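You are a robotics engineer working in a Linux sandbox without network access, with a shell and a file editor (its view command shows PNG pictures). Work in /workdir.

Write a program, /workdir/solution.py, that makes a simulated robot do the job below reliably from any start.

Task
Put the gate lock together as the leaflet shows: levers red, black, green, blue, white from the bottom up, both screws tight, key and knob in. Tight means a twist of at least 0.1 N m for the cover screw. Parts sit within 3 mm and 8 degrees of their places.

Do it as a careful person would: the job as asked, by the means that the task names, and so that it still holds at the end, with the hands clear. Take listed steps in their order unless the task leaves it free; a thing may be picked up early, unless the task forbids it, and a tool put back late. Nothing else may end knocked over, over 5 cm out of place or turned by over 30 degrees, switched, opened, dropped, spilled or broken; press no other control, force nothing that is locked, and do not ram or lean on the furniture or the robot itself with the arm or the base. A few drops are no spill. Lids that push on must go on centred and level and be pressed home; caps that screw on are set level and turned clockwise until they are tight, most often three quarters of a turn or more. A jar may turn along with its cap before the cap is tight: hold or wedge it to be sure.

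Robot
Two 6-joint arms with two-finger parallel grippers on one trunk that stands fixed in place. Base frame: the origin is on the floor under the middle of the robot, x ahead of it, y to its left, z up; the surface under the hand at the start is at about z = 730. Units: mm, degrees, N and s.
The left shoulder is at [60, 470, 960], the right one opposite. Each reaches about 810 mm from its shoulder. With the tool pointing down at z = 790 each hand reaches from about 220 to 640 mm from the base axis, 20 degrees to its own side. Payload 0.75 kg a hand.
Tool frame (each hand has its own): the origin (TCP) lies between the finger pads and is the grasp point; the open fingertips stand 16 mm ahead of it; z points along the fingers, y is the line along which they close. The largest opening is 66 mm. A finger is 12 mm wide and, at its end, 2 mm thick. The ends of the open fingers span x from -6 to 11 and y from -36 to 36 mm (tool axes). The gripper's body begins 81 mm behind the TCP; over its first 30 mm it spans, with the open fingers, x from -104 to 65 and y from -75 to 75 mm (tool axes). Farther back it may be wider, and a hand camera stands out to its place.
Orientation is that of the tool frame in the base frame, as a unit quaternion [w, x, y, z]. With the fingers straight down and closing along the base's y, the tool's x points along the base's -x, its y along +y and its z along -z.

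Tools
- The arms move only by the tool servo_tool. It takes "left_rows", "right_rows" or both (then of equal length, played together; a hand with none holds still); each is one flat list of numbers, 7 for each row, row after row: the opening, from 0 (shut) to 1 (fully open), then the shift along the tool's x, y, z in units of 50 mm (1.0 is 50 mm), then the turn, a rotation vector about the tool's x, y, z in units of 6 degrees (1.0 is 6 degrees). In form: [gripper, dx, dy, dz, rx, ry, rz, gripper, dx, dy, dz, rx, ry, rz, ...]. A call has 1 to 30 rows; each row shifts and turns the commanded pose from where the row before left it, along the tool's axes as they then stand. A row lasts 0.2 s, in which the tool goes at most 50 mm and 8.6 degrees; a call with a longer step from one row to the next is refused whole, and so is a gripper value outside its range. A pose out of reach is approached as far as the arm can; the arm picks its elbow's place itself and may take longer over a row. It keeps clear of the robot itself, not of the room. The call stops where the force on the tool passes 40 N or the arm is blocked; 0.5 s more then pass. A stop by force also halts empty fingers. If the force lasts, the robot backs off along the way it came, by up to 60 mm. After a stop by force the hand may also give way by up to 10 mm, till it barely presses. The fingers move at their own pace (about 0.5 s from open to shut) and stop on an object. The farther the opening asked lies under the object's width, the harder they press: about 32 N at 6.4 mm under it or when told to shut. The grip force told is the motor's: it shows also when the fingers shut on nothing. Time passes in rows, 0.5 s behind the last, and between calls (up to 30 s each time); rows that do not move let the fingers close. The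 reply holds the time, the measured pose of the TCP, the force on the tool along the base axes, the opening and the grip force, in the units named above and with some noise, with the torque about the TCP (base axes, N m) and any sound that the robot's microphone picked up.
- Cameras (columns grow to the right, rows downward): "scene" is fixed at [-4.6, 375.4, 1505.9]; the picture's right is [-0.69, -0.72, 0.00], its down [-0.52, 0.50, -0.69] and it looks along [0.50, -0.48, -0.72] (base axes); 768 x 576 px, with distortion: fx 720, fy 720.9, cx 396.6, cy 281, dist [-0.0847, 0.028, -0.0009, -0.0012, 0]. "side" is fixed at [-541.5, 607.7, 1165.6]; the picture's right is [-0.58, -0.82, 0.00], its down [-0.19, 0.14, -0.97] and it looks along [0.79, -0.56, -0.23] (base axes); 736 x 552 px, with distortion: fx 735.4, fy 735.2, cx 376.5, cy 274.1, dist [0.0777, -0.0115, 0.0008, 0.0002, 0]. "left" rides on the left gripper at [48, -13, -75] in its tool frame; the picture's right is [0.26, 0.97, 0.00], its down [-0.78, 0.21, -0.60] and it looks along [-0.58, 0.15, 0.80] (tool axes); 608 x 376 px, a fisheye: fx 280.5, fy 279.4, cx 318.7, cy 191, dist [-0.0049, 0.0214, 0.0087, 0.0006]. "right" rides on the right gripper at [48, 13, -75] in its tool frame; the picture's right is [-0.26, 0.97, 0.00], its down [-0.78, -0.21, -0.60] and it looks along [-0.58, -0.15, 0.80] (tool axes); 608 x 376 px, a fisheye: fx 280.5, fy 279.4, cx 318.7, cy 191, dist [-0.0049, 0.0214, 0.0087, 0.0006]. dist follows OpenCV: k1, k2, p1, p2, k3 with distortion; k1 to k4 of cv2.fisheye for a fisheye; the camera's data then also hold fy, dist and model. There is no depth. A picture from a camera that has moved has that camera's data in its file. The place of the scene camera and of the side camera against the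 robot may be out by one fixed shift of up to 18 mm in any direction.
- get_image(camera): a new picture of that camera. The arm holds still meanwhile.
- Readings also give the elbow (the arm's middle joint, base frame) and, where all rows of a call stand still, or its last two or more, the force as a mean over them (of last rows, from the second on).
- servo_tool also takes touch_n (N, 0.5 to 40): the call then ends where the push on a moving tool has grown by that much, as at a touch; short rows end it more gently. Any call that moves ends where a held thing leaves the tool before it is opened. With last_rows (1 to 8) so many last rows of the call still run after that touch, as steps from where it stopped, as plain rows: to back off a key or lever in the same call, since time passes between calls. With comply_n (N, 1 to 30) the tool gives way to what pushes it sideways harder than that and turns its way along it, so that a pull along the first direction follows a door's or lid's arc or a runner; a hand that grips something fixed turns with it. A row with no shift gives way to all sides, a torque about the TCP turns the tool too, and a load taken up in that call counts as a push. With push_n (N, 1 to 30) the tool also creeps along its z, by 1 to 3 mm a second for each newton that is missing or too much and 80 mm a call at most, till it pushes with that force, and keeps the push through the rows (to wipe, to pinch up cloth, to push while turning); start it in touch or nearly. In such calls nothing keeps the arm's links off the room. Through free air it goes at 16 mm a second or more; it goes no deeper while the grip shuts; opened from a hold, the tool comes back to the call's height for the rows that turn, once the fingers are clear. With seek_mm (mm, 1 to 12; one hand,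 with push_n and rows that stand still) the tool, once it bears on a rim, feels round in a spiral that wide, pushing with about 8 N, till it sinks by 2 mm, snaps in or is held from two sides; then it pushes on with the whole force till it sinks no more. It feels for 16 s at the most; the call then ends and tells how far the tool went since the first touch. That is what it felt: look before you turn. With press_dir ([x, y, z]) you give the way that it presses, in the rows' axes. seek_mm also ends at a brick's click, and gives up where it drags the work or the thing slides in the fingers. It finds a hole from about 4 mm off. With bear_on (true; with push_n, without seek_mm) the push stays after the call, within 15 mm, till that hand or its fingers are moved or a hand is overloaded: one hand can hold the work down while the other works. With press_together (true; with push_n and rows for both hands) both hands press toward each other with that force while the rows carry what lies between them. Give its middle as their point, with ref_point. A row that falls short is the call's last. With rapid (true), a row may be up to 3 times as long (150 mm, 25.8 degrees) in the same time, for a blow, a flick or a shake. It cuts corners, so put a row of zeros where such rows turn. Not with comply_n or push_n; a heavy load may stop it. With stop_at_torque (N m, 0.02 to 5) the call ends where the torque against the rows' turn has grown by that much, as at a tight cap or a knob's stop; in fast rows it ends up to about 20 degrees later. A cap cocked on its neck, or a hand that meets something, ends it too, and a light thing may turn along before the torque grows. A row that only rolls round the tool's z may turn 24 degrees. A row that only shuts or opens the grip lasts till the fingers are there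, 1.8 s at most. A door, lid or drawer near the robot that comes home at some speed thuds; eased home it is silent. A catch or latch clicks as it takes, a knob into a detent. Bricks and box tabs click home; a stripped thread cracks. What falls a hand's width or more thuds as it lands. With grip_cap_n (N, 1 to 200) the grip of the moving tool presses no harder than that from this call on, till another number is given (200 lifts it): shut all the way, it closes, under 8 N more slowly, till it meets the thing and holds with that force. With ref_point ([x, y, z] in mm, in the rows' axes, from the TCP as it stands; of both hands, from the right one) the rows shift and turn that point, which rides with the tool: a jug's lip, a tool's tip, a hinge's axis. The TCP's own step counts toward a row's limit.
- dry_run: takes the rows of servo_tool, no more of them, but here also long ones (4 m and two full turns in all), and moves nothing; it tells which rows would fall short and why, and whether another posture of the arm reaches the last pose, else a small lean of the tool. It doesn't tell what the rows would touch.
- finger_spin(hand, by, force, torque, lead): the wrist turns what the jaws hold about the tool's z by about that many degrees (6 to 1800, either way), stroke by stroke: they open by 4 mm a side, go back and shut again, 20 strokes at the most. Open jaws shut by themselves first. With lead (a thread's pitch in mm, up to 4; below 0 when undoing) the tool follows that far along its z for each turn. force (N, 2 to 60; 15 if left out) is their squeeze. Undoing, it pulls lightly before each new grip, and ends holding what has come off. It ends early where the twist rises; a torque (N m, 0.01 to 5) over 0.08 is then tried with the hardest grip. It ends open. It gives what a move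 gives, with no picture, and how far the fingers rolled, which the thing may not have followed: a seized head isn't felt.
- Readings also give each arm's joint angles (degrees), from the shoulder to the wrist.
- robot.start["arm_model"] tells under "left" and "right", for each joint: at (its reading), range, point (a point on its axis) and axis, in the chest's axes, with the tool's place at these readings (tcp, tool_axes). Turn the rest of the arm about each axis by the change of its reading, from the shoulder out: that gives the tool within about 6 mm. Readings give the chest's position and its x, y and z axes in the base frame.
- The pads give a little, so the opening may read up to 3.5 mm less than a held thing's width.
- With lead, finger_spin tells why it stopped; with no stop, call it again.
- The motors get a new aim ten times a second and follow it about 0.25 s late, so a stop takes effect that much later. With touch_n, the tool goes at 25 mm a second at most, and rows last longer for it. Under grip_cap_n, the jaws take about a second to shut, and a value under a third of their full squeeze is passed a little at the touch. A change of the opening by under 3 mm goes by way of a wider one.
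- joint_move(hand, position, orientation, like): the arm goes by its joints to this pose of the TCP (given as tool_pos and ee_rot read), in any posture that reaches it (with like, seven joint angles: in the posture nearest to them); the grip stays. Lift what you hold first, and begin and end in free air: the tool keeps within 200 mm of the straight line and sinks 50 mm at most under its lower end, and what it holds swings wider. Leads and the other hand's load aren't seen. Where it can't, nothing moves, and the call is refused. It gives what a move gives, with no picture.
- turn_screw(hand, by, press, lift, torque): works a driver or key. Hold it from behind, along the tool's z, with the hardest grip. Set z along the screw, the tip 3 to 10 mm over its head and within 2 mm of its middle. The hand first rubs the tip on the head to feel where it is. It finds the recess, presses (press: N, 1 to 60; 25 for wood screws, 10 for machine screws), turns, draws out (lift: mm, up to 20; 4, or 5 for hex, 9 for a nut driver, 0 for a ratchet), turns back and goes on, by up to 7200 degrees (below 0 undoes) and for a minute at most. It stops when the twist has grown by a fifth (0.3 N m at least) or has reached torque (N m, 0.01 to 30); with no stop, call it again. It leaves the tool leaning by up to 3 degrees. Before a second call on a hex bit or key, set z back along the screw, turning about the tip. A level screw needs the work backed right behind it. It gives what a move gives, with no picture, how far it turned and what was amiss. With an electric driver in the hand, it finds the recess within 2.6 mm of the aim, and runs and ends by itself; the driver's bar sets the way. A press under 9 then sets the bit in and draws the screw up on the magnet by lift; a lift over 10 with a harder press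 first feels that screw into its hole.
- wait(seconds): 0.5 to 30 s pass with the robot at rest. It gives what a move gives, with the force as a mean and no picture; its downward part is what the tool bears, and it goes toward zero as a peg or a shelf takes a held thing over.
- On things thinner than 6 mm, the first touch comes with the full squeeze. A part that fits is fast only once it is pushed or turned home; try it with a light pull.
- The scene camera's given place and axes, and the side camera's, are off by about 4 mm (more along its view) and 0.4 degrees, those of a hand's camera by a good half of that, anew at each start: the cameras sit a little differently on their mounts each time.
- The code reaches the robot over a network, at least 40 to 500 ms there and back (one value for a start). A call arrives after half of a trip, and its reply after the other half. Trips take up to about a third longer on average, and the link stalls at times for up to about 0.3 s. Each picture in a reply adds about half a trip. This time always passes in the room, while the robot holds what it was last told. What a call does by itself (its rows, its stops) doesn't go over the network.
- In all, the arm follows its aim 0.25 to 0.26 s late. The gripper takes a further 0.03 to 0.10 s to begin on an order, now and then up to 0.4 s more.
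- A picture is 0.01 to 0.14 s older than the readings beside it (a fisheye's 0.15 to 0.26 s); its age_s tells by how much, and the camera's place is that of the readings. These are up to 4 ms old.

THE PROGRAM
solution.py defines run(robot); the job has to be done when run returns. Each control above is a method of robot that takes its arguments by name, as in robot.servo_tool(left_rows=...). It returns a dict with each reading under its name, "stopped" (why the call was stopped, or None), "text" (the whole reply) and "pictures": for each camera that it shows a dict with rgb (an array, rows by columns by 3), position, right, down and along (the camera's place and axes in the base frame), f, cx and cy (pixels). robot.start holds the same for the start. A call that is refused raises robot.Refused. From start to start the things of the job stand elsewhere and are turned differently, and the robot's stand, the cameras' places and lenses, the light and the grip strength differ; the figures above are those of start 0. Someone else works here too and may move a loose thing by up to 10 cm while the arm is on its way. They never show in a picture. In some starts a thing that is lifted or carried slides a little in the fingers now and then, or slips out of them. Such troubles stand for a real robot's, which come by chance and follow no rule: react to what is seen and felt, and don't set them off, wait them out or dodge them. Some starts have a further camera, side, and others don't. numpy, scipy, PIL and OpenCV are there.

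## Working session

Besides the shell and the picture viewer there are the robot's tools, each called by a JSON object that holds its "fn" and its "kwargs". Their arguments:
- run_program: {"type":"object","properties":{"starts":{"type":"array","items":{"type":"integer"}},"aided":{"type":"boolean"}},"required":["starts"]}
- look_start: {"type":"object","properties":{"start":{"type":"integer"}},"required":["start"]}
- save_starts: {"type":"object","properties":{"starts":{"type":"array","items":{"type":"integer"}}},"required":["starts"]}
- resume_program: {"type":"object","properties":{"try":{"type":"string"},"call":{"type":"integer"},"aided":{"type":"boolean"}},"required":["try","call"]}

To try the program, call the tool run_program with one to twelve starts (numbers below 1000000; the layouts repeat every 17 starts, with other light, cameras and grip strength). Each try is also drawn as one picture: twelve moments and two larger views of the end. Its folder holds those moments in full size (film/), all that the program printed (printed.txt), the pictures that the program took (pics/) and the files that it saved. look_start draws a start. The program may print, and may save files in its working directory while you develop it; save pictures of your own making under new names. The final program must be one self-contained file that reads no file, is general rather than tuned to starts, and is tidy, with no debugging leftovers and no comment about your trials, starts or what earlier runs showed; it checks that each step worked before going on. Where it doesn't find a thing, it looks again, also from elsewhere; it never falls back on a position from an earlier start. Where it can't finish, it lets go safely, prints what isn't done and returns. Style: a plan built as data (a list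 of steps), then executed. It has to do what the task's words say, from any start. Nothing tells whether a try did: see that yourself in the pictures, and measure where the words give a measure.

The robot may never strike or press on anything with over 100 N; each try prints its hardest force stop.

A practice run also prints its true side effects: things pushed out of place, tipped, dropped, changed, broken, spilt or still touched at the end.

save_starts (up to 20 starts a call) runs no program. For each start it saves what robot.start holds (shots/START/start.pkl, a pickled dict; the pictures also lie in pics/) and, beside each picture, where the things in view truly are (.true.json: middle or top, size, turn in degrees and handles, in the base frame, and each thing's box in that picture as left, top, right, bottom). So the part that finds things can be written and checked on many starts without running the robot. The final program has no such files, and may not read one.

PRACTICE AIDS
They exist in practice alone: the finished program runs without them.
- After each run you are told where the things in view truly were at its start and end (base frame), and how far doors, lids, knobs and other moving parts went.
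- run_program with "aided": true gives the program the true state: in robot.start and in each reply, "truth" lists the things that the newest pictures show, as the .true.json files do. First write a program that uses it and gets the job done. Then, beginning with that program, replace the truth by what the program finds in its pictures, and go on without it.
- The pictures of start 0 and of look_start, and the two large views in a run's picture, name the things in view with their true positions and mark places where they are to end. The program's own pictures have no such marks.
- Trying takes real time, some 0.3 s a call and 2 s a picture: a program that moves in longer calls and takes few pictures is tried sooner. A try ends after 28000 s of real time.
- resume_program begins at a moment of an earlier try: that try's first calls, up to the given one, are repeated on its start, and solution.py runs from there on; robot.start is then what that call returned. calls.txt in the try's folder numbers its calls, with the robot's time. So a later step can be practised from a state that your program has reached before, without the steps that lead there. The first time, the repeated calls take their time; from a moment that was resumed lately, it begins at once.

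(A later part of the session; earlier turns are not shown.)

{"fn": "run_program", "kwargs": {"starts": [200,201,202,203,204,205]}}

```text
start 200: the program ran to its end; ended at 310 s after 154 calls; force stops 0; side effects: none; picture: runs/065_start200/film.png
truly, at the start (base frame, mm): lock case middle [445.0, -129.0, 748.0], turned -70.0 degrees; dead bolt middle [445.0, -352.0, 742.0], turned -95.0 degrees; brass ward ring middle [634.0, -54.0, 734.0], turned -170.0 degrees; red-marked lock lever middle [454.0, 216.0, 746.0], turned -95.0 degrees; black-marked lock lever middle [301.0, 231.0, 746.0], turned -95.0 degrees; green-marked lock lever middle [507.0, 211.0, 746.0], turned -95.0 degrees; blue-marked lock lever middle [352.0, 226.0, 746.0], turned -95.0 degrees; white-marked lock lever middle [402.0, 221.0, 746.0], turned -95.0 degrees; bevelled latch middle [283.0, -248.0, 742.0], turned -95.0 degrees; brass follower middle [431.0, 135.0, 743.0], turned -118.0 degrees; lock cover plate middle [579.0, -383.0, 749.0], turned -99.0 degrees; gate key middle [575.0, -30.0, 779.0], turned -90.0 degrees; brass door knob middle [575.0, -130.0, 773.0], turned -90.0 degrees; cover screw middle [510.0, -3.0, 742.0], turned -110.0 degrees; cover screw middle [610.0, 185.0, 742.0], turned -149.0 degrees; cross screwdriver middle [305.0, -27.0, 745.0], turned -96.0 degrees
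truly, at the end (base frame, mm): lock case middle [445.0, -129.0, 748.0], turned -70.0 degrees; dead bolt middle [454.0, -157.0, 746.0], turned -70.0 degrees; brass ward ring middle [634.0, -54.0, 734.0], turned -170.0 degrees; red-marked lock lever middle [454.0, 216.0, 746.0], turned -95.0 degrees; black-marked lock lever middle [301.0, 231.0, 746.0], turned -95.0 degrees; green-marked lock lever middle [507.0, 211.0, 746.0], turned -95.0 degrees; blue-marked lock lever middle [352.0, 226.0, 746.0], turned -95.0 degrees; white-marked lock lever middle [402.0, 221.0, 746.0], turned -95.0 degrees; bevelled latch middle [283.0, -248.0, 742.0], turned -95.0 degrees; brass follower middle [431.0, 135.0, 743.0], turned -118.0 degrees; lock cover plate middle [579.0, -383.0, 749.0], turned -99.0 degrees; gate key middle [575.0, -29.0, 779.0], turned -93.0 degrees; brass door knob middle [367.0, 8.0, 767.0], turned -45.0 degrees; cover screw middle [510.0, -3.0, 742.0], turned -110.0 degrees; cover screw middle [610.0, 185.0, 742.0], turned -149.0 degrees; lever rest middle [402.0, 222.0, 737.0], turned -95.0 degrees
put the ring in: something holds the fingers off the ring
put the ring in: something holds the fingers off the ring
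put the ring in: something holds the fingers off the ring
put the ring in: something holds the fingers off the ring
put the ring in: something holds the fingers off the ring
put the ring in: something holds the fingers off the ring
put the ring in: something holds the fingers off the ring
put the ring in: something holds the fingers off the ring
Not done: put the ring in; put the red lever in; put the black lever in; put the green lever in; put the blue lever in; put the white lever in; put the latch in; put the follower in; draw the case nearer; put the cover in; put the first screw in; put the second screw in; run the first screw down; run the second screw down; tighten the first screw; tighten the second screw; put the screwdriver back; put the key in; put the knob in

start 201: the program ran to its end; ended at 1031 s after 673 calls; force stops 0; side effects: none; picture: runs/065_start201/film.png
truly, at the start (base frame, mm): lock case middle [414.0, -61.0, 748.0], turned -90.0 degrees; dead bolt middle [426.0, -297.0, 742.0], turned 96.0 degrees; brass ward ring middle [299.0, 133.0, 734.0], turned -60.0 degrees; red-marked lock lever middle [510.0, 192.0, 746.0], turned -92.0 degrees; black-marked lock lever middle [357.0, 198.0, 746.0], turned -92.0 degrees; green-marked lock lever middle [563.0, 190.0, 746.0], turned -92.0 degrees; blue-marked lock lever middle [408.0, 196.0, 746.0], turned -92.0 degrees; white-marked lock lever middle [458.0, 194.0, 746.0], turned -92.0 degrees; bevelled latch middle [334.0, -357.0, 742.0], turned -78.0 degrees; brass follower middle [342.0, -251.0, 743.0], turned -109.0 degrees; lock cover plate middle [556.0, -350.0, 751.0], turned -81.0 degrees; gate key middle [550.0, -91.0, 779.0], turned -93.0 degrees;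 brass door knob middle [577.0, -165.0, 768.0], turned 169.0 degrees; cover screw middle [639.0, 138.0, 742.0], turned 105.0 degrees; cover screw middle [431.0, 74.0, 742.0], turned -55.0 degrees; cross screwdriver middle [311.0, -45.0, 745.0], turned -94.0 degrees
truly, at the end (base frame, mm): lock case middle [393.0, -117.0, 748.0], turned -87.0 degrees; dead bolt middle [393.0, -147.0, 746.0], turned -87.0 degrees; red-marked lock lever middle [389.0, -104.0, 740.0], turned -85.0 degrees; black-marked lock lever middle [390.0, -104.0, 744.0], turned -85.0 degrees; green-marked lock lever middle [389.0, -104.0, 748.0], turned -85.0 degrees; blue-marked lock lever middle [390.0, -104.0, 752.0], turned -84.0 degrees; white-marked lock lever middle [388.0, -105.0, 756.0], turned -84.0 degrees; bevelled latch middle [433.0, -142.0, 746.0], turned -86.0 degrees; brass follower middle [424.0, -93.0, 747.0], turned -90.0 degrees; lock cover plate middle [394.0, -116.0, 767.0], turned -87.0 degrees; gate key middle [358.0, -121.0, 786.0], turned -86.0 degrees; brass door knob middle [424.0, -96.0, 778.0], turned -180.0 degrees; cover screw middle [354.0, -185.0, 755.0], turned 62.0 degrees; cover screw middle [432.0, -46.0, 755.0], turned -49.0 degrees; cover rest middle [556.0, -350.0, 737.0], turned -81.0 degrees; lever rest middle [461.0, 194.0, 737.0], turned -92.0 degrees

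start 202: the program ran to its end; ended at 1011 s after 740 calls; force stops 0; side effects: none; picture: runs/065_start202/film.png
truly, at the start (base frame, mm): lock case middle [443.0, -107.0, 748.0], turned -77.0 degrees; dead bolt middle [424.0, -315.0, 742.0], turned -89.0 degrees; brass ward ring middle [705.0, 175.0, 734.0], turned -93.0 degrees; red-marked lock lever middle [475.0, 222.0, 746.0], turned -109.0 degrees; black-marked lock lever middle [329.0, 270.0, 746.0], turned -109.0 degrees; green-marked lock lever middle [525.0, 205.0, 746.0], turned -109.0 degrees; blue-marked lock lever middle [378.0, 254.0, 746.0], turned -109.0 degrees; white-marked lock lever middle [425.0, 238.0, 746.0], turned -109.0 degrees; bevelled latch middle [327.0, -336.0, 742.0], turned 64.0 degrees; brass follower middle [352.0, 75.0, 743.0], turned 19.0 degrees; lock cover plate middle [540.0, -367.0, 750.0], turned 80.0 degrees; gate key middle [605.0, -25.0, 779.0], turned -86.0 degrees; brass door knob middle [419.0, 83.0, 767.0], turned 156.0 degrees; cover screw middle [543.0, -178.0, 742.0], turned 62.0 degrees; cover screw middle [660.0, 243.0, 742.0], turned -158.0 degrees; cross screwdriver middle [299.0, -129.0, 745.0], turned -88.0 degrees
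truly, at the end (base frame, mm): lock case middle [408.0, -113.0, 748.0], turned -77.0 degrees; dead bolt middle [413.0, -143.0, 746.0], turned -77.0 degrees; brass ward ring middle [374.0, -123.0, 738.0], turned -156.0 degrees; red-marked lock lever middle [402.0, -102.0, 740.0], turned -76.0 degrees; black-marked lock lever middle [404.0, -102.0, 744.0], turned -76.0 degrees; green-marked lock lever middle [402.0, -101.0, 748.0], turned -76.0 degrees; blue-marked lock lever middle [403.0, -101.0, 752.0], turned -76.0 degrees; white-marked lock lever middle [401.0, -102.0, 756.0], turned -76.0 degrees; bevelled latch middle [453.0, -132.0, 746.0], turned -77.0 degrees; brass follower middle [435.0, -85.0, 747.0], turned -80.0 degrees; lock cover plate middle [408.0, -113.0, 767.0], turned -78.0 degrees; gate key middle [373.0, -123.0, 786.0], turned -77.0 degrees; brass door knob middle [436.0, -88.0, 778.0], turned 100.0 degrees; cover screw middle [435.0, -38.0, 755.0], turned -81.0 degrees; cover screw middle [381.0, -187.0, 755.0], turned 136.0 degrees; lever rest middle [430.0, 236.0, 737.0], turned -109.0 degrees
put the latch in: the latch doesn't show between the fingers
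tighten the first screw: stopped in row 1 (right hand): the held thing left the tool; the commanded pose is now the measured one
tighten the second screw: stopped in row 4 (right hand): the arm was blocked; the commanded pose is now the measured one

start 203: the program ran to its end; ended at 1118 s after 735 calls; force stops 0; side effects: none; picture: runs/065_start203/film.png
truly, at the start (base frame, mm): lock case middle [445.0, -230.0, 748.0], turned -91.0 degrees; dead bolt middle [428.0, -450.0, 742.0], turned -105.0 degrees; brass ward ring middle [350.0, -308.0, 734.0], turned 36.0 degrees; red-marked lock lever middle [512.0, 92.0, 746.0], turned -86.0 degrees; black-marked lock lever middle [359.0, 82.0, 746.0], turned -86.0 degrees; green-marked lock lever middle [565.0, 95.0, 746.0], turned -86.0 degrees; blue-marked lock lever middle [410.0, 85.0, 746.0], turned -86.0 degrees; white-marked lock lever middle [460.0, 89.0, 746.0], turned -86.0 degrees; bevelled latch middle [332.0, -465.0, 742.0], turned -108.0 degrees; brass follower middle [491.0, 173.0, 743.0], turned -137.0 degrees; lock cover plate middle [572.0, -514.0, 747.0], turned 1.0 degrees; gate key middle [600.0, -133.0, 779.0], turned -91.0 degrees; brass door knob middle [454.0, -61.0, 767.0], turned -13.0 degrees; cover screw middle [614.0, -334.0, 742.0], turned -134.0 degrees; cover screw middle [349.0, -130.0, 742.0], turned -121.0 degrees; cross screwdriver middle [298.0, -118.0, 745.0], turned -86.0 degrees
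truly, at the end (base frame, mm): lock case middle [445.0, -228.0, 748.0], turned -92.0 degrees; dead bolt middle [442.0, -258.0, 746.0], turned -92.0 degrees; brass ward ring middle [409.0, -228.0, 738.0], turned 19.0 degrees; red-marked lock lever middle [440.0, -215.0, 740.0], turned -91.0 degrees; black-marked lock lever middle [443.0, -215.0, 744.0], turned -91.0 degrees; green-marked lock lever middle [442.0, -215.0, 748.0], turned -91.0 degrees; blue-marked lock lever middle [443.0, -215.0, 752.0], turned -91.0 degrees; white-marked lock lever middle [439.0, -215.0, 756.0], turned -91.0 degrees; bevelled latch middle [482.0, -257.0, 746.0], turned -92.0 degrees; brass follower middle [478.0, -207.0, 747.0], turned -87.0 degrees; lock cover plate middle [445.0, -228.0, 767.0], turned -92.0 degrees; gate key middle [409.0, -229.0, 786.0], turned -92.0 degrees; brass door knob middle [478.0, -210.0, 778.0], turned 3.0 degrees; cover screw middle [400.0, -293.0, 755.0], turned -157.0 degrees; cover screw middle [490.0, -161.0, 755.0], turned -169.0 degrees; cover rest middle [563.0, -429.0, 737.0], turned -89.0 degrees
tighten the first screw: stopped in row 8 (right hand): the held thing left the tool; the commanded pose is now the measured one

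start 204: the program ran to its end; ended at 1744 s after 994 calls; force stops 0; side effects: none; picture: runs/065_start204/film.png
truly, at the start (base frame, mm): lock case middle [466.0, -105.0, 748.0], turned -89.0 degrees; dead bolt middle [419.0, -334.0, 742.0], turned -77.0 degrees; brass ward ring middle [555.0, -1.0, 734.0], turned 26.0 degrees; red-marked lock lever middle [595.0, 205.0, 746.0], turned -88.0 degrees; black-marked lock lever middle [442.0, 199.0, 746.0], turned -88.0 degrees; green-marked lock lever middle [648.0, 207.0, 746.0], turned -88.0 degrees; blue-marked lock lever middle [493.0, 201.0, 746.0], turned -88.0 degrees; white-marked lock lever middle [543.0, 203.0, 746.0], turned -88.0 degrees; bevelled latch middle [328.0, -416.0, 742.0], turned -91.0 degrees; brass follower middle [375.0, 137.0, 743.0], turned -24.0 degrees; lock cover plate middle [550.0, -357.0, 751.0], turned -88.0 degrees; gate key middle [608.0, -89.0, 779.0], turned -80.0 degrees; brass door knob middle [343.0, -248.0, 767.0], turned 119.0 degrees; cover screw middle [360.0, 29.0, 742.0], turned 164.0 degrees; cover screw middle [381.0, -28.0, 742.0], turned -37.0 degrees; cross screwdriver middle [295.0, 9.0, 745.0], turned -98.0 degrees
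truly, at the end (base frame, mm): lock case middle [434.0, -168.0, 748.0], turned -86.0 degrees; dead bolt middle [434.0, -198.0, 746.0], turned -86.0 degrees; brass ward ring middle [398.0, -173.0, 738.0], turned 91.0 degrees; red-marked lock lever middle [428.0, -157.0, 740.0], turned -85.0 degrees; black-marked lock lever middle [431.0, -157.0, 744.0], turned -85.0 degrees; green-marked lock lever middle [429.0, -157.0, 748.0], turned -85.0 degrees; blue-marked lock lever middle [430.0, -157.0, 752.0], turned -85.0 degrees; white-marked lock lever middle [428.0, -157.0, 756.0], turned -85.0 degrees; bevelled latch middle [475.0, -194.0, 746.0], turned -87.0 degrees; brass follower middle [465.0, -146.0, 747.0], turned -87.0 degrees; lock cover plate middle [434.0, -168.0, 767.0], turned -87.0 degrees; gate key middle [398.0, -173.0, 786.0], turned -86.0 degrees; brass door knob middle [252.0, -296.0, 767.0], turned 126.0 degrees; cover screw middle [472.0, -98.0, 755.0], turned 122.0 degrees; cover screw middle [395.0, -237.0, 755.0], turned -98.0 degrees; cover rest middle [550.0, -357.0, 737.0], turned -88.0 degrees
put the white lever in: stopped in row 9 (left hand): the held thing left the tool; the commanded pose is now the measured one
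put the white lever in: the white lever isn't where it was
put the knob in: the knob isn't where it was
put the knob in: the knob isn't where it was
put the knob in: the knob isn't where it was
put the knob in: the knob isn't where it was
put the knob in: the knob is nowhere to be seen
put the knob in: the knob isn't where it was
put the knob in: the knob isn't where it was
put the knob in: the knob is nowhere to be seen
Not done: put the knob in

start 205: the program ran to its end; ended at 1045 s after 565 calls; force stops 0; side effects: none; picture: runs/065_start205/film.png
truly, at the start (base frame, mm): lock case middle [408.0, -64.0, 748.0], turned -86.0 degrees; dead bolt middle [362.0, -250.0, 742.0], turned 89.0 degrees; brass ward ring middle [570.0, 152.0, 734.0], turned 164.0 degrees; red-marked lock lever middle [447.0, 190.0, 746.0], turned -90.0 degrees; black-marked lock lever middle [293.0, 190.0, 746.0], turned -90.0 degrees; green-marked lock lever middle [500.0, 190.0, 746.0], turned -90.0 degrees; blue-marked lock lever middle [345.0, 190.0, 746.0], turned -90.0 degrees; white-marked lock lever middle [394.0, 190.0, 746.0], turned -90.0 degrees; bevelled latch middle [275.0, -320.0, 742.0], turned 64.0 degrees; brass follower middle [427.0, 281.0, 743.0], turned 91.0 degrees; lock cover plate middle [516.0, -306.0, 751.0], turned -88.0 degrees; gate key middle [527.0, -33.0, 779.0], turned -92.0 degrees; brass door knob middle [556.0, -80.0, 767.0], turned 178.0 degrees; cover screw middle [269.0, 35.0, 742.0], turned -116.0 degrees; cover screw middle [254.0, 125.0, 742.0], turned -74.0 degrees; cross screwdriver middle [250.0, -108.0, 745.0], turned -95.0 degrees
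truly, at the end (base frame, mm): lock case middle [371.0, -102.0, 748.0], turned -86.0 degrees; dead bolt middle [371.0, -132.0, 746.0], turned -86.0 degrees; brass ward ring middle [336.0, -106.0, 738.0], turned 94.0 degrees; red-marked lock lever middle [365.0, -90.0, 740.0], turned -86.0 degrees; black-marked lock lever middle [368.0, -89.0, 744.0], turned -85.0 degrees; green-marked lock lever middle [366.0, -89.0, 748.0], turned -85.0 degrees; blue-marked lock lever middle [367.0, -89.0, 752.0], turned -86.0 degrees; white-marked lock lever middle [363.0, -89.0, 756.0], turned -88.0 degrees; bevelled latch middle [412.0, -126.0, 746.0], turned -87.0 degrees; brass follower middle [402.0, -79.0, 747.0], turned -92.0 degrees; lock cover plate middle [372.0, -101.0, 767.0], turned -87.0 degrees; gate key middle [527.0, -33.0, 779.0], turned -92.0 degrees; brass door knob middle [556.0, -80.0, 767.0], turned 178.0 degrees; cover screw middle [333.0, -170.0, 755.0], turned -94.0 degrees; cover screw middle [410.0, -31.0, 755.0], turned 134.0 degrees; lever rest middle [395.0, 189.0, 737.0], turned -90.0 degrees
put the first screw in: stopped in row 9 (left hand): the held thing left the tool; the commanded pose is now the measured one
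tighten the first screw: the hands can't get at the screwdriver
tighten the first screw: the hands can't get at the screwdriver
tighten the first screw: the hands can't get at the screwdriver
tighten the first screw: the hands can't get at the screwdriver
tighten the first screw: the hands can't get at the screwdriver
tighten the first screw: the hands can't get at the screwdriver
tighten the first screw: the hands can't get at the screwdriver
tighten the first screw: the hands can't get at the screwdriver
Not done: tighten the first screw; tighten the second screw; put the screwdriver back; put the key in; put the knob in
```

```bash
cd /workdir; cat src/75_routes.py; sed -n 1,290p src/80_skills.py
```

```text
# ---------------------------------------------------------------- choosing hands, grasps and ways

HOVER = 40          # how far above its grasp a hand looks at a part
RELEASE = 5         # how much wider than the part the fingers open inside the case
MEETING = shift(380, 0, 940)    # where one hand gives a thing to the other
BACK_OFF = 80       # from how far the other hand comes for it


class Setback(Exception):
    """A step didn't work this time."""


@dataclass
class Move:
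    """One hand takes a part by a grasp and brings it to a pose."""
    arm: Arm
    grasp: Grasp
    start: np.ndarray
    goal: np.ndarray
    cost: float
    final: bool


class Planner:
    def __init__(self, scene):
        self.scene = scene

    def pose_cost(self, arm, tool, grasp, payload, solids):
        """How awkward a hand's pose is; infinite where it is out of reach or has no room."""
        tilt = abs(tool[2, 1])
        if tilt > 0.8 or tool[2, 2] > 0 or np.linalg.norm(wrist_reach(arm.hand, tool)) > UPPER_ARM + FOREARM + 10:
            return math.inf
        qs = np.array([arm.joints(raised(tool, by)) for by in (0, HOVER)])
        margin = min((qs - JOINT_LOW).min(), (JOINT_HIGH - qs).min()) + grasp.leeway
        if margin < 1.5:
            return math.inf
        points = apply(raised(tool, 1.5), hand_points(arm.hand, grasp.width + RELEASE))
        if points[:, 2].min() < TABLE - grasp.leeway:
            return math.inf
        room = grasp.leeway + self.scene.clearance(points, solids, 10)
        overload = max(0, arm.load(tool, payload) + 0.04 - LIFTING_LIMIT)
        return math.inf if room < 0.3 else 8 / margin + 2 / room + (qs[0, 5] / 150) ** 2 + 30 * overload + 10 * tilt**2

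    def holds(self, thing, pose, choices=None, without=None):
        """For each hand and grasp that can hold a part at a pose: the cost, and the best of its equal poses."""
        solids, found = self.scene.obstacles(thing, without), {}
        poses = [pose @ turn("z", degrees) for degrees in thing.turns]
        for arm, grasp in choices or itertools.product(self.scene.arms, thing.grasps):
            payload = thing.payload(inv(grasp.pose))
            costs = [self.pose_cost(arm, pose @ grasp.pose, grasp, payload, solids) for pose in poses]
            if min(costs) < math.inf:
                found[arm, grasp] = min(costs) + grasp.cost / 2, poses[int(np.argmin(costs))]
        return dict(sorted(found.items(), key=lambda item: item[1][0]))

    def first_holds(self, thing):
        """How a part can be taken where it is; if it is in a hand already, that hold alone."""
        if isinstance(thing.holder, Arm):
            return {(thing.holder, Grasp(inv(thing.local), thing.holder.held_width, leeway=2.5)): (0, thing.pose)}
        return self.holds(thing, thing.pose)

    @staticmethod
    def join(starts, goals, final=False):
        moves = [Move(*key, start, goals[key][1], cost + goals[key][0], final)
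                 for key, (cost, start) in starts.items() if key in goals]
        return min(moves, key=lambda move: move.cost, default=None)

    def room(self, thing):
        """A map of how much bare table there is around each place, for a part."""
        return gaps(~self.scene.clutter.bare | footprints(self.scene.solids(thing)))

    def free_spots(self, thing):
        """Poses of a part on the bare table, upright or as it has fallen; roomy ones between the arms first."""
        room, spots, shape = self.room(thing), [], thing.shape
        outline = shape.points[::len(shape.points) // 80 + 1]
        rests = [turn("z", yaw) @ shift(*-shape.middle[:2]) for yaw in range(0, 360 // len(thing.turns), 45)]
        if thing.pose[2, 2] < 0.7:
            fallen = frame(thing.pose[:3, :3]) @ shift(*-shape.middle)
            rests += [turn("z", yaw) @ raised(fallen, -apply(fallen, shape.corners)[:, 2].min())
                      for yaw in range(0, 360, 60)]
        for x, y, rest in itertools.product(range(270, 580, 25), range(-600, 351, 25), rests):
            pose = shift(x, y, TABLE) @ rest
            gap = min(45, look_up(room, apply(pose, outline)).min())
            if gap > 16:
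                spots.append((math.hypot(x - 360, 1.5 * y) - 4 * gap, pose))
        return [pose for _, pose in sorted(spots, key=lambda spot: spot[0])]

    def next_move(self, thing, goal):
        """The move to the goal, or to a spot from which the part can be taken up in a better way."""
        starts = self.first_holds(thing)
        best = starts and self.join(starts, self.holds(thing, goal, list(starts)), True)
        if not starts or best and best.cost < 8:
            return best or None
        goals = self.holds(thing, goal)
        spots = self.free_spots(thing) if goals else []
        if best:
            return self.by_way_of(thing, spots[:60], starts, goals, 5, best.cost - 4) or best
        return self.by_way_of(thing, spots, starts, goals, 5) or self.by_way_of(thing, spots, starts, goals, None)

    def by_way_of(self, thing, spots, starts, goals, choices, least=math.inf):
        """The move to the spot from which the part is best taken on, with so many of the best holds at each end."""
        best, chances = None, 60
        for spot in spots:
            first = self.join(starts, self.holds(thing, spot, list(starts)[:choices]))
            second = first and self.join(self.holds(thing, spot, list(goals)[:choices]), goals)
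            if second and first.cost + second.cost < least:
                best, least = first, first.cost + second.cost
            chances -= best is not None
            if not chances:
                break
        return best

    def move_aside(self, thing, away_from=None):
        """The move of a part to a free spot."""
        starts = self.first_holds(thing)
        spots = [spot for spot in (self.free_spots(thing) if starts else [])
                 if away_from is None or thing.distance(spot, away_from) > thing.shape.radius + 60]
        moves = (self.join(starts, self.holds(thing, spot, list(starts))) for spot in spots)
        return min(itertools.islice(filter(None, moves), 8), key=lambda move: move.cost, default=None)

    def blocker(self, thing):
        """A loose part without which the hands could get at this one."""
        loose = [other for other in self.scene.things.values()
                 if other is not thing and other.loose and other.holder is None and other.pose is not None
                 and other.shape is not DRIVER]
        for other in sorted(loose, key=lambda other: other.distance(other.pose, thing.pose))[:4]:
            if self.holds(thing, thing.pose, without=other):
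                return other
        return None

    def slide(self, thing, cost, limit):
        """The cheapest shift of a thing over the table that runs into nothing and keeps it near its home."""
        points, solids = apply(thing.pose, thing.shape.points[::5]), self.scene.obstacles(thing)
        least, steps = self.scene.clearance(points, solids, 6) - 0.5, [np.zeros(3)]
        for x, y in circle(0, 0, 1, 24):
            for step in np.outer(np.arange(4, 100, 4), (x, y, 0)):
                if self.scene.clearance(points + step, solids, 6) < least:
                    break
                if thing.distance(shift(*step) @ thing.pose, thing.home) < limit:
                    steps.append(step)
        return min(steps, key=lambda step: cost(step) + 0.1 * np.linalg.norm(step))

    def step_away(self, other, thing):
        """The shift that takes one thing a finger's room off another."""
        middle = apply(thing.pose, [thing.shape.middle])
        return self.slide(other, lambda step: -self.scene.clearance(middle - step, [(other.shape, other.pose)], 45), 100)

    def viewpoints(self, arm, point):
        """Poses from which a hand's camera looks down on a place from three sides."""
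        for yaw in bearing(arm.hand, point) + np.array([-40, 40, 0]):
            poses = [shift(*point[:2], TABLE) @ turn("z", yaw) @ turn("y", lean) @ DOWN @ shift(25, 0, -210)
                     for lean in (15, 0, -15, -30, -40)]
            yield from [pose for pose in poses if joint_margin(arm.hand, pose) > 5 and pose[0, 3] < 560][:1]

    def driver_arm(self):
        """The arm that is best placed to raise the screwdriver and to work on the case."""
        case, driver = self.scene.things["case"], self.scene.things["screwdriver"]
        return min(self.scene.arms, key=lambda arm: reach(arm.hand, case.pose[:3, 3])
                   + reach(arm.hand, apply(driver.home, DRIVER_TIP)))

    @staticmethod
    def stance(arms, head, length):
        """The hand that can stand most upright with its TCP so far over a screw's head, and its axes there."""
        for lean in range(25):
            for arm in sorted(arms, key=lambda arm: reach(arm.hand, head)):
                axes = turn("z", bearing(arm.hand, head)) @ turn("y", -lean) @ DOWN
                if arm.joints(shift(*head + 14 * UP) @ axes @ shift(z=-length))[2] > 27:
                    return arm, axes
        raise Setback("the screw is out of reach")

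    def side_view(self, arm, screw):
        """The nearest pose from which a hand's camera sees a screw's head from the side."""
        head, solids = apply(screw.pose, SCREW_HEAD), self.scene.obstacles()
        others = self.scene.obstacles(screw.holder, self.scene.things["screwdriver"])
        stands = ((250, 35), (280, 35), (310, 35), (340, 35), (340, 25), (380, 25), (420, 25))
        for (distance, lean), azimuth in itertools.product(stands, (0, 15, -15, 30, -30, 45, -45)):
            pose = (shift(*head) @ turn("z", bearing(arm.hand, head) + azimuth) @ turn("y", -lean) @ DOWN
                    @ shift(distance / 2, 0, -0.866 * distance) @ shift(*-arm.mount[:3, 3]))
            back = shift(*-100 * unit((head - SHOULDERS[arm.hand]) * (1, 1, 0)) + 30 * UP) @ pose
            points = np.concatenate([apply(place, hand_points(arm.hand, OPENING)) for place in (pose, back)])
            sight = np.linspace(head, apply(pose, arm.mount[:3, 3]), 40)
            if (min(joint_margin(arm.hand, pose), joint_margin(arm.hand, back)) > 4
                    and self.scene.clearance(points, solids, 20) > 15 and self.scene.clearance(sight, others, 9) > 8):
                return pose, back
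        raise Setback("the other hand can't get a look at the screw")

    def meeting(self, thing, taker, choices):
        """The pose above the table at which a held thing is best handed over, and the taker's grasp."""
        giver, options = thing.holder, []
        side, own = np.sign(SHOULDERS[giver.hand][1]), apply(inv(thing.local), hand_points(giver.hand, giver.width + 20))
        for grasp in choices:
            other = apply(grasp.pose, hand_points(taker.hand, grasp.width + 20))
            gap = np.linalg.norm(own[:, None] - other, axis=2).min()
            for lean, roll in itertools.product((30, 45, 60), range(0, 360, 30)) if gap > 15 else ():
                pose = MEETING @ turn("x", -side * lean) @ DOWN @ turn("z", roll) @ thing.local
                margin = min(joint_margin(arm.hand, pose @ hold @ shift(z=-back))
                             for arm, hold in ((giver, inv(thing.local)), (taker, grasp.pose)) for back in (0, BACK_OFF))
                across = side * (pose @ grasp.pose)[1, 2]
                options.append((min(margin, 30) + min(gap, 40) + 40 * across - grasp.cost, pose, grasp))
        if not options:
            raise Setback(f"the {thing.name} has no room for two hands")
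        return max(options, key=lambda option: option[0])[1:]

    @staticmethod
    def swing(tool, tip):
        """Poses that turn a hand upright over the origin, where the tip of the screwdriver in it stays."""
        length, start = np.linalg.norm(tip - PADS), math.degrees(math.atan2(*(tip - PADS)[::2]))
        lean = untwist(inv(tool) @ upright(tool))[3:]
        return [frame(tool[:3, :3]) @ twist(np.r_[0, 0, 0, k * lean])
                @ shift(*-PADS - apply(turn("y", (1 - k) * start), (0, tip[1], length)))
                for k in np.linspace(0, 1, 2 + int(abs(start) / 7))]

    def route(self, arm, goal):
        """Joint angles that lead up, across and down to the goal, clear of everything."""
        points = hand_points(arm.hand, arm.width)[::3]
        if arm.held is not None:
            points = np.r_[points, apply(arm.held.local, arm.held.shape.points[::12])]
        solids, ends = self.scene.obstacles(arm.held), (arm.pose, goal)
        lows = [apply(pose, points)[:, 2].min() for pose in ends]
        for height in range(50, 200, 15):
            tops = [raised(pose, max(0, TABLE + height - low)) for pose, low in zip(ends, lows)]
            across = np.linspace(*(arm.joints(pose) for pose in tops), 14)
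            swept = np.concatenate([apply(arm.true_pose(q), points) for q in across])
            if self.scene.clearance(swept, solids, 15) > 14 and swept[:, 2].min() > TABLE + 25:
                break
        up, down = ([arm.joints(raised(pose, by)) for by in np.arange(0, top[2, 3] - pose[2, 3], 30)]
                    for pose, top in zip(ends, tops))
        return up[1:] + [across[0], across[-1]] + down[::-1]

    def peek(self, arm, pose, base):
        """A pose beside the given one, no heavier to hold, from which the base shows past the part in the hand."""
        def showing(tool):
            camera, points = tool @ arm.mount, apply(base.pose, base.shape.points[::4])
            x, y, z = apply(inv(camera), points).T
            seen = (np.abs(x) < 1.4 * z) & (np.abs(y) < 0.75 * z)
            for shape, place in [(arm.held.shape, tool @ arm.held.local), *finger_shadows(tool, arm.width)]:
                seen &= ~shape.hides(apply(inv(place), camera[:3, 3]), apply(inv(place), points))
            return seen.sum()

        heaviest = max(LIFTING_LIMIT, arm.load(pose, arm.lag.payload) - 0.03)
        poses = [shift(x, y) @ pose for x, y in circle(0, 0, 110, 16)]
        return max((pose for pose in poses if joint_margin(arm.hand, pose) > 3
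                    and arm.load(pose, arm.lag.payload) < heaviest), key=showing)


# ---------------------------------------------------------------- skills

PARKING = {"left": shift(330, 440, 930) @ DOWN, "right": shift(330, -500, 930) @ DOWN}
# Places (x, y), headings and leans from which the hands' cameras cover the table.
OVERVIEWS = {
    "left": [(400, 100, 0, 15), (450, 160, 30, 15), (550, 220, 30, 0), (350, 330, 0, 15)],
    "right": [(300, -20, 0, 15), (500, -200, 0, 15), (500, -260, 60, 15), (500, -440, 60, 15), (300, -560, 90, 15)]}


class Hands:
    """Looking, picking and placing, each checked."""

    def __init__(self, robot):
        self.robot = robot
        self.arms = {hand: Arm(robot, hand) for hand in SHOULDERS}
        self.scene = Scene(list(self.arms.values()))
        self.planner = Planner(self.scene)
        self.driver_home = self.driver_hold = None

    @staticmethod
    def check(stopped):
        if stopped:
            raise Setback(stopped)

    def other(self, arm):
        return next(other for other in self.scene.arms if other is not arm)

    def park(self, arm):
        if np.linalg.norm(arm.offset_to(PARKING[arm.hand])) > 60:
            self.check(arm.follow(self.planner.route(arm, PARKING[arm.hand])))

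    def travel(self, arm, goal):
        self.park(self.other(arm))
        self.check(arm.follow(self.planner.route(arm, goal), rest=1))

    def approach(self, glide, goal, heights):
        """Come down through free air in steps, each making up for what the one before left."""
        for height in heights:
            self.check(glide.arm.line(glide.above(goal, height)))

    def lower(self, arm, goal, patience=2):
        """Feel down to the goal in steps so short that a stop takes a few newtons. Returns the height that is left."""
        left, stalls = -arm.offset_to(goal)[2], 0
        while left > 1 and stalls < patience:
            height = max(left - 4.5 - stalls, -0.3 - 2 * stalls)
            self.check(arm.line(raised(goal, height), free=False))
            before, left = left, -arm.offset_to(goal)[2]
            stalls = stalls + 1 if before - left < 1.8 else 0
        return left

    def grope(self, arm, goal, left, radius):
        """Slide a part that is held up round a circle under a light push. Returns whether it sank."""
        ring = [shift(x, y, left - 3) @ goal for x, y in np.r_[[(0, 0)], circle(0, 0, radius, 8), [(radius, 0)]]]
        self.check(arm.line(*ring, raised(goal, left - 3), free=False))
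        return left + arm.offset_to(goal)[2] > 1.5

    def feel_in(self, arm, goal, enough):
        """Lower a part into its seat, feeling for the way wherever it is held up. Returns the height that is left."""
        left, radii = self.lower(arm, goal, 1), [1.2, 2.0, 2.8]
        while left > enough and radii:
            if self.grope(arm, goal, left, radii[0]):
                goal = shift(*-0.7 * arm.offset_to(goal)[:2]) @ goal
            else:
                radii.pop(0)
            left = self.lower(arm, goal, 1)
        return self.lower(arm, goal) if left <= enough else left

    def lift(self, arm, height):
        goal = raised(arm.pose, height)
        self.check(arm.line(raised(arm.pose, 4), goal, pace=20, rest=1, free=arm.held is None))
        if arm.offset_to(goal)[2] > 6:
            self.check(arm.line(goal, pace=20, rest=1))

    # Looking

    def view(self, arm, pose):
        if arm.held is None:
            arm.opening = OPENING
        self.travel(arm, pose)
        return arm.look()

    def overview(self, arm):
        return [self.view(arm, shift(x, y, 960) @ turn("z", yaw) @ turn("y", lean) @ DOWN)
                for x, y, yaw, lean in OVERVIEWS[arm.hand]]

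    def views_of(self, point):
        """Pictures of a place, taken one by one by the nearest free hand."""
        arm = min(self.scene.arms, key=lambda arm: (arm.held is not None, reach(arm.hand, point)))
        return (self.view(arm, pose) for pose in self.planner.viewpoints(arm, point))

    def locate(self, name):
        """A thing, looked for if need be: around where it was, then all over the table, then again from elsewhere."""
        thing = self.scene.things[name]
        if thing.pose is not None:
            return thing
        pictures, thing.last_look = [thing.last_look] if thing.last_look else [], None
        if thing.stand:
            thing.stand.lose()
            self.locate(thing.stand.name)
        if thing.lost_at is not None:
            pictures += self.views_of(apply(thing.lost_at, thing.shape.middle))
            if pictures and self.scene.find(thing, pictures, lambda pose: thing.distance(pose, thing.lost_at) < 170,
                                            thing.loose):
                return thing
        pictures += [picture for arm in self.scene.arms if arm.held is None for picture in self.overview(arm)]
        if self.scene.find(thing, pictures, fallen=thing.loose and thing.lost_at is not None):
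            return thing
        for x, y in itertools.product((340, 600), (250, -50, -350)):
            pictures = pictures[-12:] + list(self.views_of(np.array([x, y, TABLE])))
            if self.scene.find(thing, pictures):
                return thing
        thing.misses.clear()
        raise Setback(f"the {name} is nowhere to be seen")

    def expect(self, thing, picture, *slack):
        if not self.scene.see(thing, picture, *slack):
            thing.lose()
            thing.last_look = picture
            raise Setback(f"the {thing.name} isn't where it was")

    def look_at_held(self, arm, swing=15):
        """A part that has swung in the fingers by more than so many degrees calls for a new plan."""
        thing, before, picture = arm.held, arm.held.local, arm.look()
        arm.blind_looks = 0 if self.scene.see_held(thing, picture) else arm.blind_looks + 1
        if arm.blind_looks:
            raise Setback(f"the {thing.name} doesn't show between the fingers")
        if np.linalg.norm(untwist(inv(before) @ thing.local)[3:]) > swing:
            raise Setback(f"the {thing.name} has swung in the fingers")
        return picture

    # Picking and placing

    def reach_for(self, thing, move):
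        """Bring the open fingers around a part."""
        arm, grasp = move.arm, move.grasp
        thing.put(move.start, thing.holder)
        arm.opening = min(grasp.width + (RELEASE if thing.holder or grasp.leeway else 10), OPENING)
        goal = thing.pose @ grasp.pose
        glide = Glide(arm, goal, way=UP - goal[2, 1] * goal[:3, 1])
        self.travel(arm, glide.above(goal, HOVER))
        picture = arm.look()
        thing.misses.append(thing.pose)
        self.expect(thing, picture, np.hypot((3, 3, 0.7, 0.4, 0.4, 3), np.divide(thing.wobble, 2)))
        thing.misses.pop()
        goal = thing.pose @ grasp.pose
        if thing.nearly_round:
            self.scene.see_turn(thing, picture)
            move.grasp = Grasp(inv(thing.pose) @ goal, grasp.width)
        self.approach(glide, goal, [20])
        if thing.shape.radius < 20 and not grasp.leeway:
            before = thing.pose
            self.expect(thing, arm.look(), (1.5, 1.5, 0.7, 0.3, 0.3, 1))
            goal = shift(*(thing.pose - before)[:3, 3]) @ goal
        self.approach(glide, goal, (12, 5))
        if self.lower(arm, goal) > 3:
            self.lift(arm, HOVER)
            raise Setback(f"something holds the fingers off the {thing.name}")

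    def take_hold(self, thing, move):
        self.reach_for(thing, move)
        arm, grasp = move.arm, move.grasp
        arm.grip(0)
        if not grips(arm, grasp.width):
            arm.grip(grasp.width + RELEASE)
            self.lift(arm, HOVER)
            thing.misses.append(thing.pose)
            thing.lose()
            raise Setback(f"the fingers missed the {thing.name}")
        thing.holder, thing.local = arm, squared_up(inv(arm.pose) @ thing.pose, grasp)
        thing.landmark = None
        arm.hold(thing, grasp.width)

    def drag(self, arm, step):
        """Slide what the hand holds over the table."""
        goal = shift(*step) @ arm.pose
        self.check(arm.line(goal, pace=5, rest=1, free=False))

    def slide(self, thing, step):
        """Draw a thing over the table by a grasp that faces the way it goes. Returns whether there is one."""
        pull = unit(step) @ thing.pose[:3, :3]
        moves = [Move(arm, grasp, pose, None, cost - 30 * unit(grasp.pose[:2, 3]) @ pull[:2], True)
                 for (arm, grasp), (cost, pose) in self.planner.holds(thing, thing.pose).items()]
        if not moves:
            return False
        move, start = min(moves, key=lambda move: move.cost), thing.pose
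        self.take_hold(thing, move)
        self.drag(move.arm, step)
        self.let_go(move.arm, level(thing.pose, TABLE) @ inv(level(start, TABLE)) @ start)
        self.expect(thing, move.arm.look(), np.hypot((4, 4, 0.6, 0.3, 0.3, 6), thing.wobble))
        return True

    def pick(self, thing, move):
        """A part that is too heavy to lift so far out is first drawn nearer."""
        arm = move.arm
        self.take_hold(thing, move)
        if arm.load(arm.pose, arm.lag.payload) > LIFTING_LIMIT:
            self.drag(arm, self.planner.slide(thing, lambda step: 500 * max(
                LIFTING_LIMIT - 0.03, arm.load(shift(*step) @ arm.pose, arm.lag.payload)), 100))
        self.lift(arm, 45)
        picture = self.look_at_held(arm, 180)
        if thing.nearly_round:
            self.scene.see_turn(thing, picture, 45)

    def let_go(self, arm, pose, holder=None):
        arm.grip(arm.held_width + (RELEASE if holder and holder.name == "case" else 2 * RELEASE))
        arm.held.put(pose, holder)
        arm.hold(None)
        self.lift(arm, HOVER)

    def put_down(self, thing, move):
        """Set a part on the table, to take it up anew."""
        arm = move.arm
        glide = Glide(arm, move.goal @ inv(thing.local), thing.local)
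        self.travel(arm, glide.above(move.goal @ inv(thing.local), 25))
        self.look_at_held(arm)
        goal = move.goal @ inv(thing.local)
        self.approach(glide, goal, (13, 6))
        if self.lower(arm, goal) > 5:
            raise Setback(f"something lies where the {thing.name} was to be set down")
        self.let_go(arm, shift(*(thing.pose - move.goal)[:2, 3]) @ move.goal)
        thing.home = thing.pose

    def shed(self, arm):
        """Lower a part that hangs in an unknown way until it bears on the bare table, and let it go."""
        thing = arm.held
        spot = apply(next(iter(self.planner.free_spots(thing)), thing.home), thing.shape.middle)
        goal = (shift(*spot[:2], TABLE + 8) @ turn("z", bearing(arm.hand, spot)) @ turn("y", -15) @ DOWN
                @ inv(FINGERTIP))
        self.travel(arm, raised(goal, 90))
        self.lower(arm, goal)
        self.let_go(arm, thing.pose)
        thing.lose()

    def fetch(self, name, goal):
        """Get a part into a hand that can bring it to the goal, by way of the table or the other hand if need be."""
        for _ in range(8):
            thing = self.locate(name)
            move = self.planner.next_move(thing, goal)
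            if isinstance(thing.holder, Arm) and thing.holder.blind_looks > 1:
                self.shed(thing.holder)
            elif move is None and self.planner.first_holds(thing):
                self.turn_over(thing, goal)
            elif move is None:
                self.make_room(thing)
            elif thing.holder is not move.arm:
                self.pick(thing, move)
            elif move.final:
                return move
            else:
                self.put_down(thing, move)
        raise Setback(f"no grasp brings the {name} to its place")

    def turn_over(self, thing, goal):
        """A part that can only be taken by the wrong side goes to the other hand."""
        starts, goals = self.planner.first_holds(thing), self.planner.holds(thing, goal)
        if not goals:
            raise Setback(f"the hands can't get at the {thing.name}'s place")
        if not isinstance(thing.holder, Arm):
            self.pick(thing, self.planner.join(starts, starts))
        self.hand_over(thing, list(dict.fromkeys(grasp for _, grasp in goals)))

    def make_room(self, thing):
        """Move what is in the way; if nothing can be moved, make do with the spare grasps."""
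        other = self.planner.blocker(thing)
        move = other and self.planner.move_aside(other, thing.pose)
        if move:
            self.pick(other, move)
            self.put_down(other, move)
        elif other and self.slide(other, self.planner.step_away(other, thing)):
            return
        elif thing.spare_grasps:
            thing.grasps, thing.spare_grasps = thing.grasps + thing.spare_grasps, []
            if thing.pose[2, 2] > 0.9:
                self.scene.clutter.clear(thing.pose[:3, 3], 45)
        else:
            thing.misses.append(thing.pose)
            thing.lose()
            raise Setback(f"the hands can't get at the {thing.name}")

    # The screwdriver

    def take_driver(self, driver):
        """Pick the screwdriver up near its butt."""
        holds = self.planner.holds(driver, driver.pose, itertools.product([self.planner.driver_arm()], driver.grasps))
        move = self.planner.join(holds, holds)
        if move is None:
            raise Setback("the hands can't get at the screwdriver")
        self.take_hold(driver, move)
```

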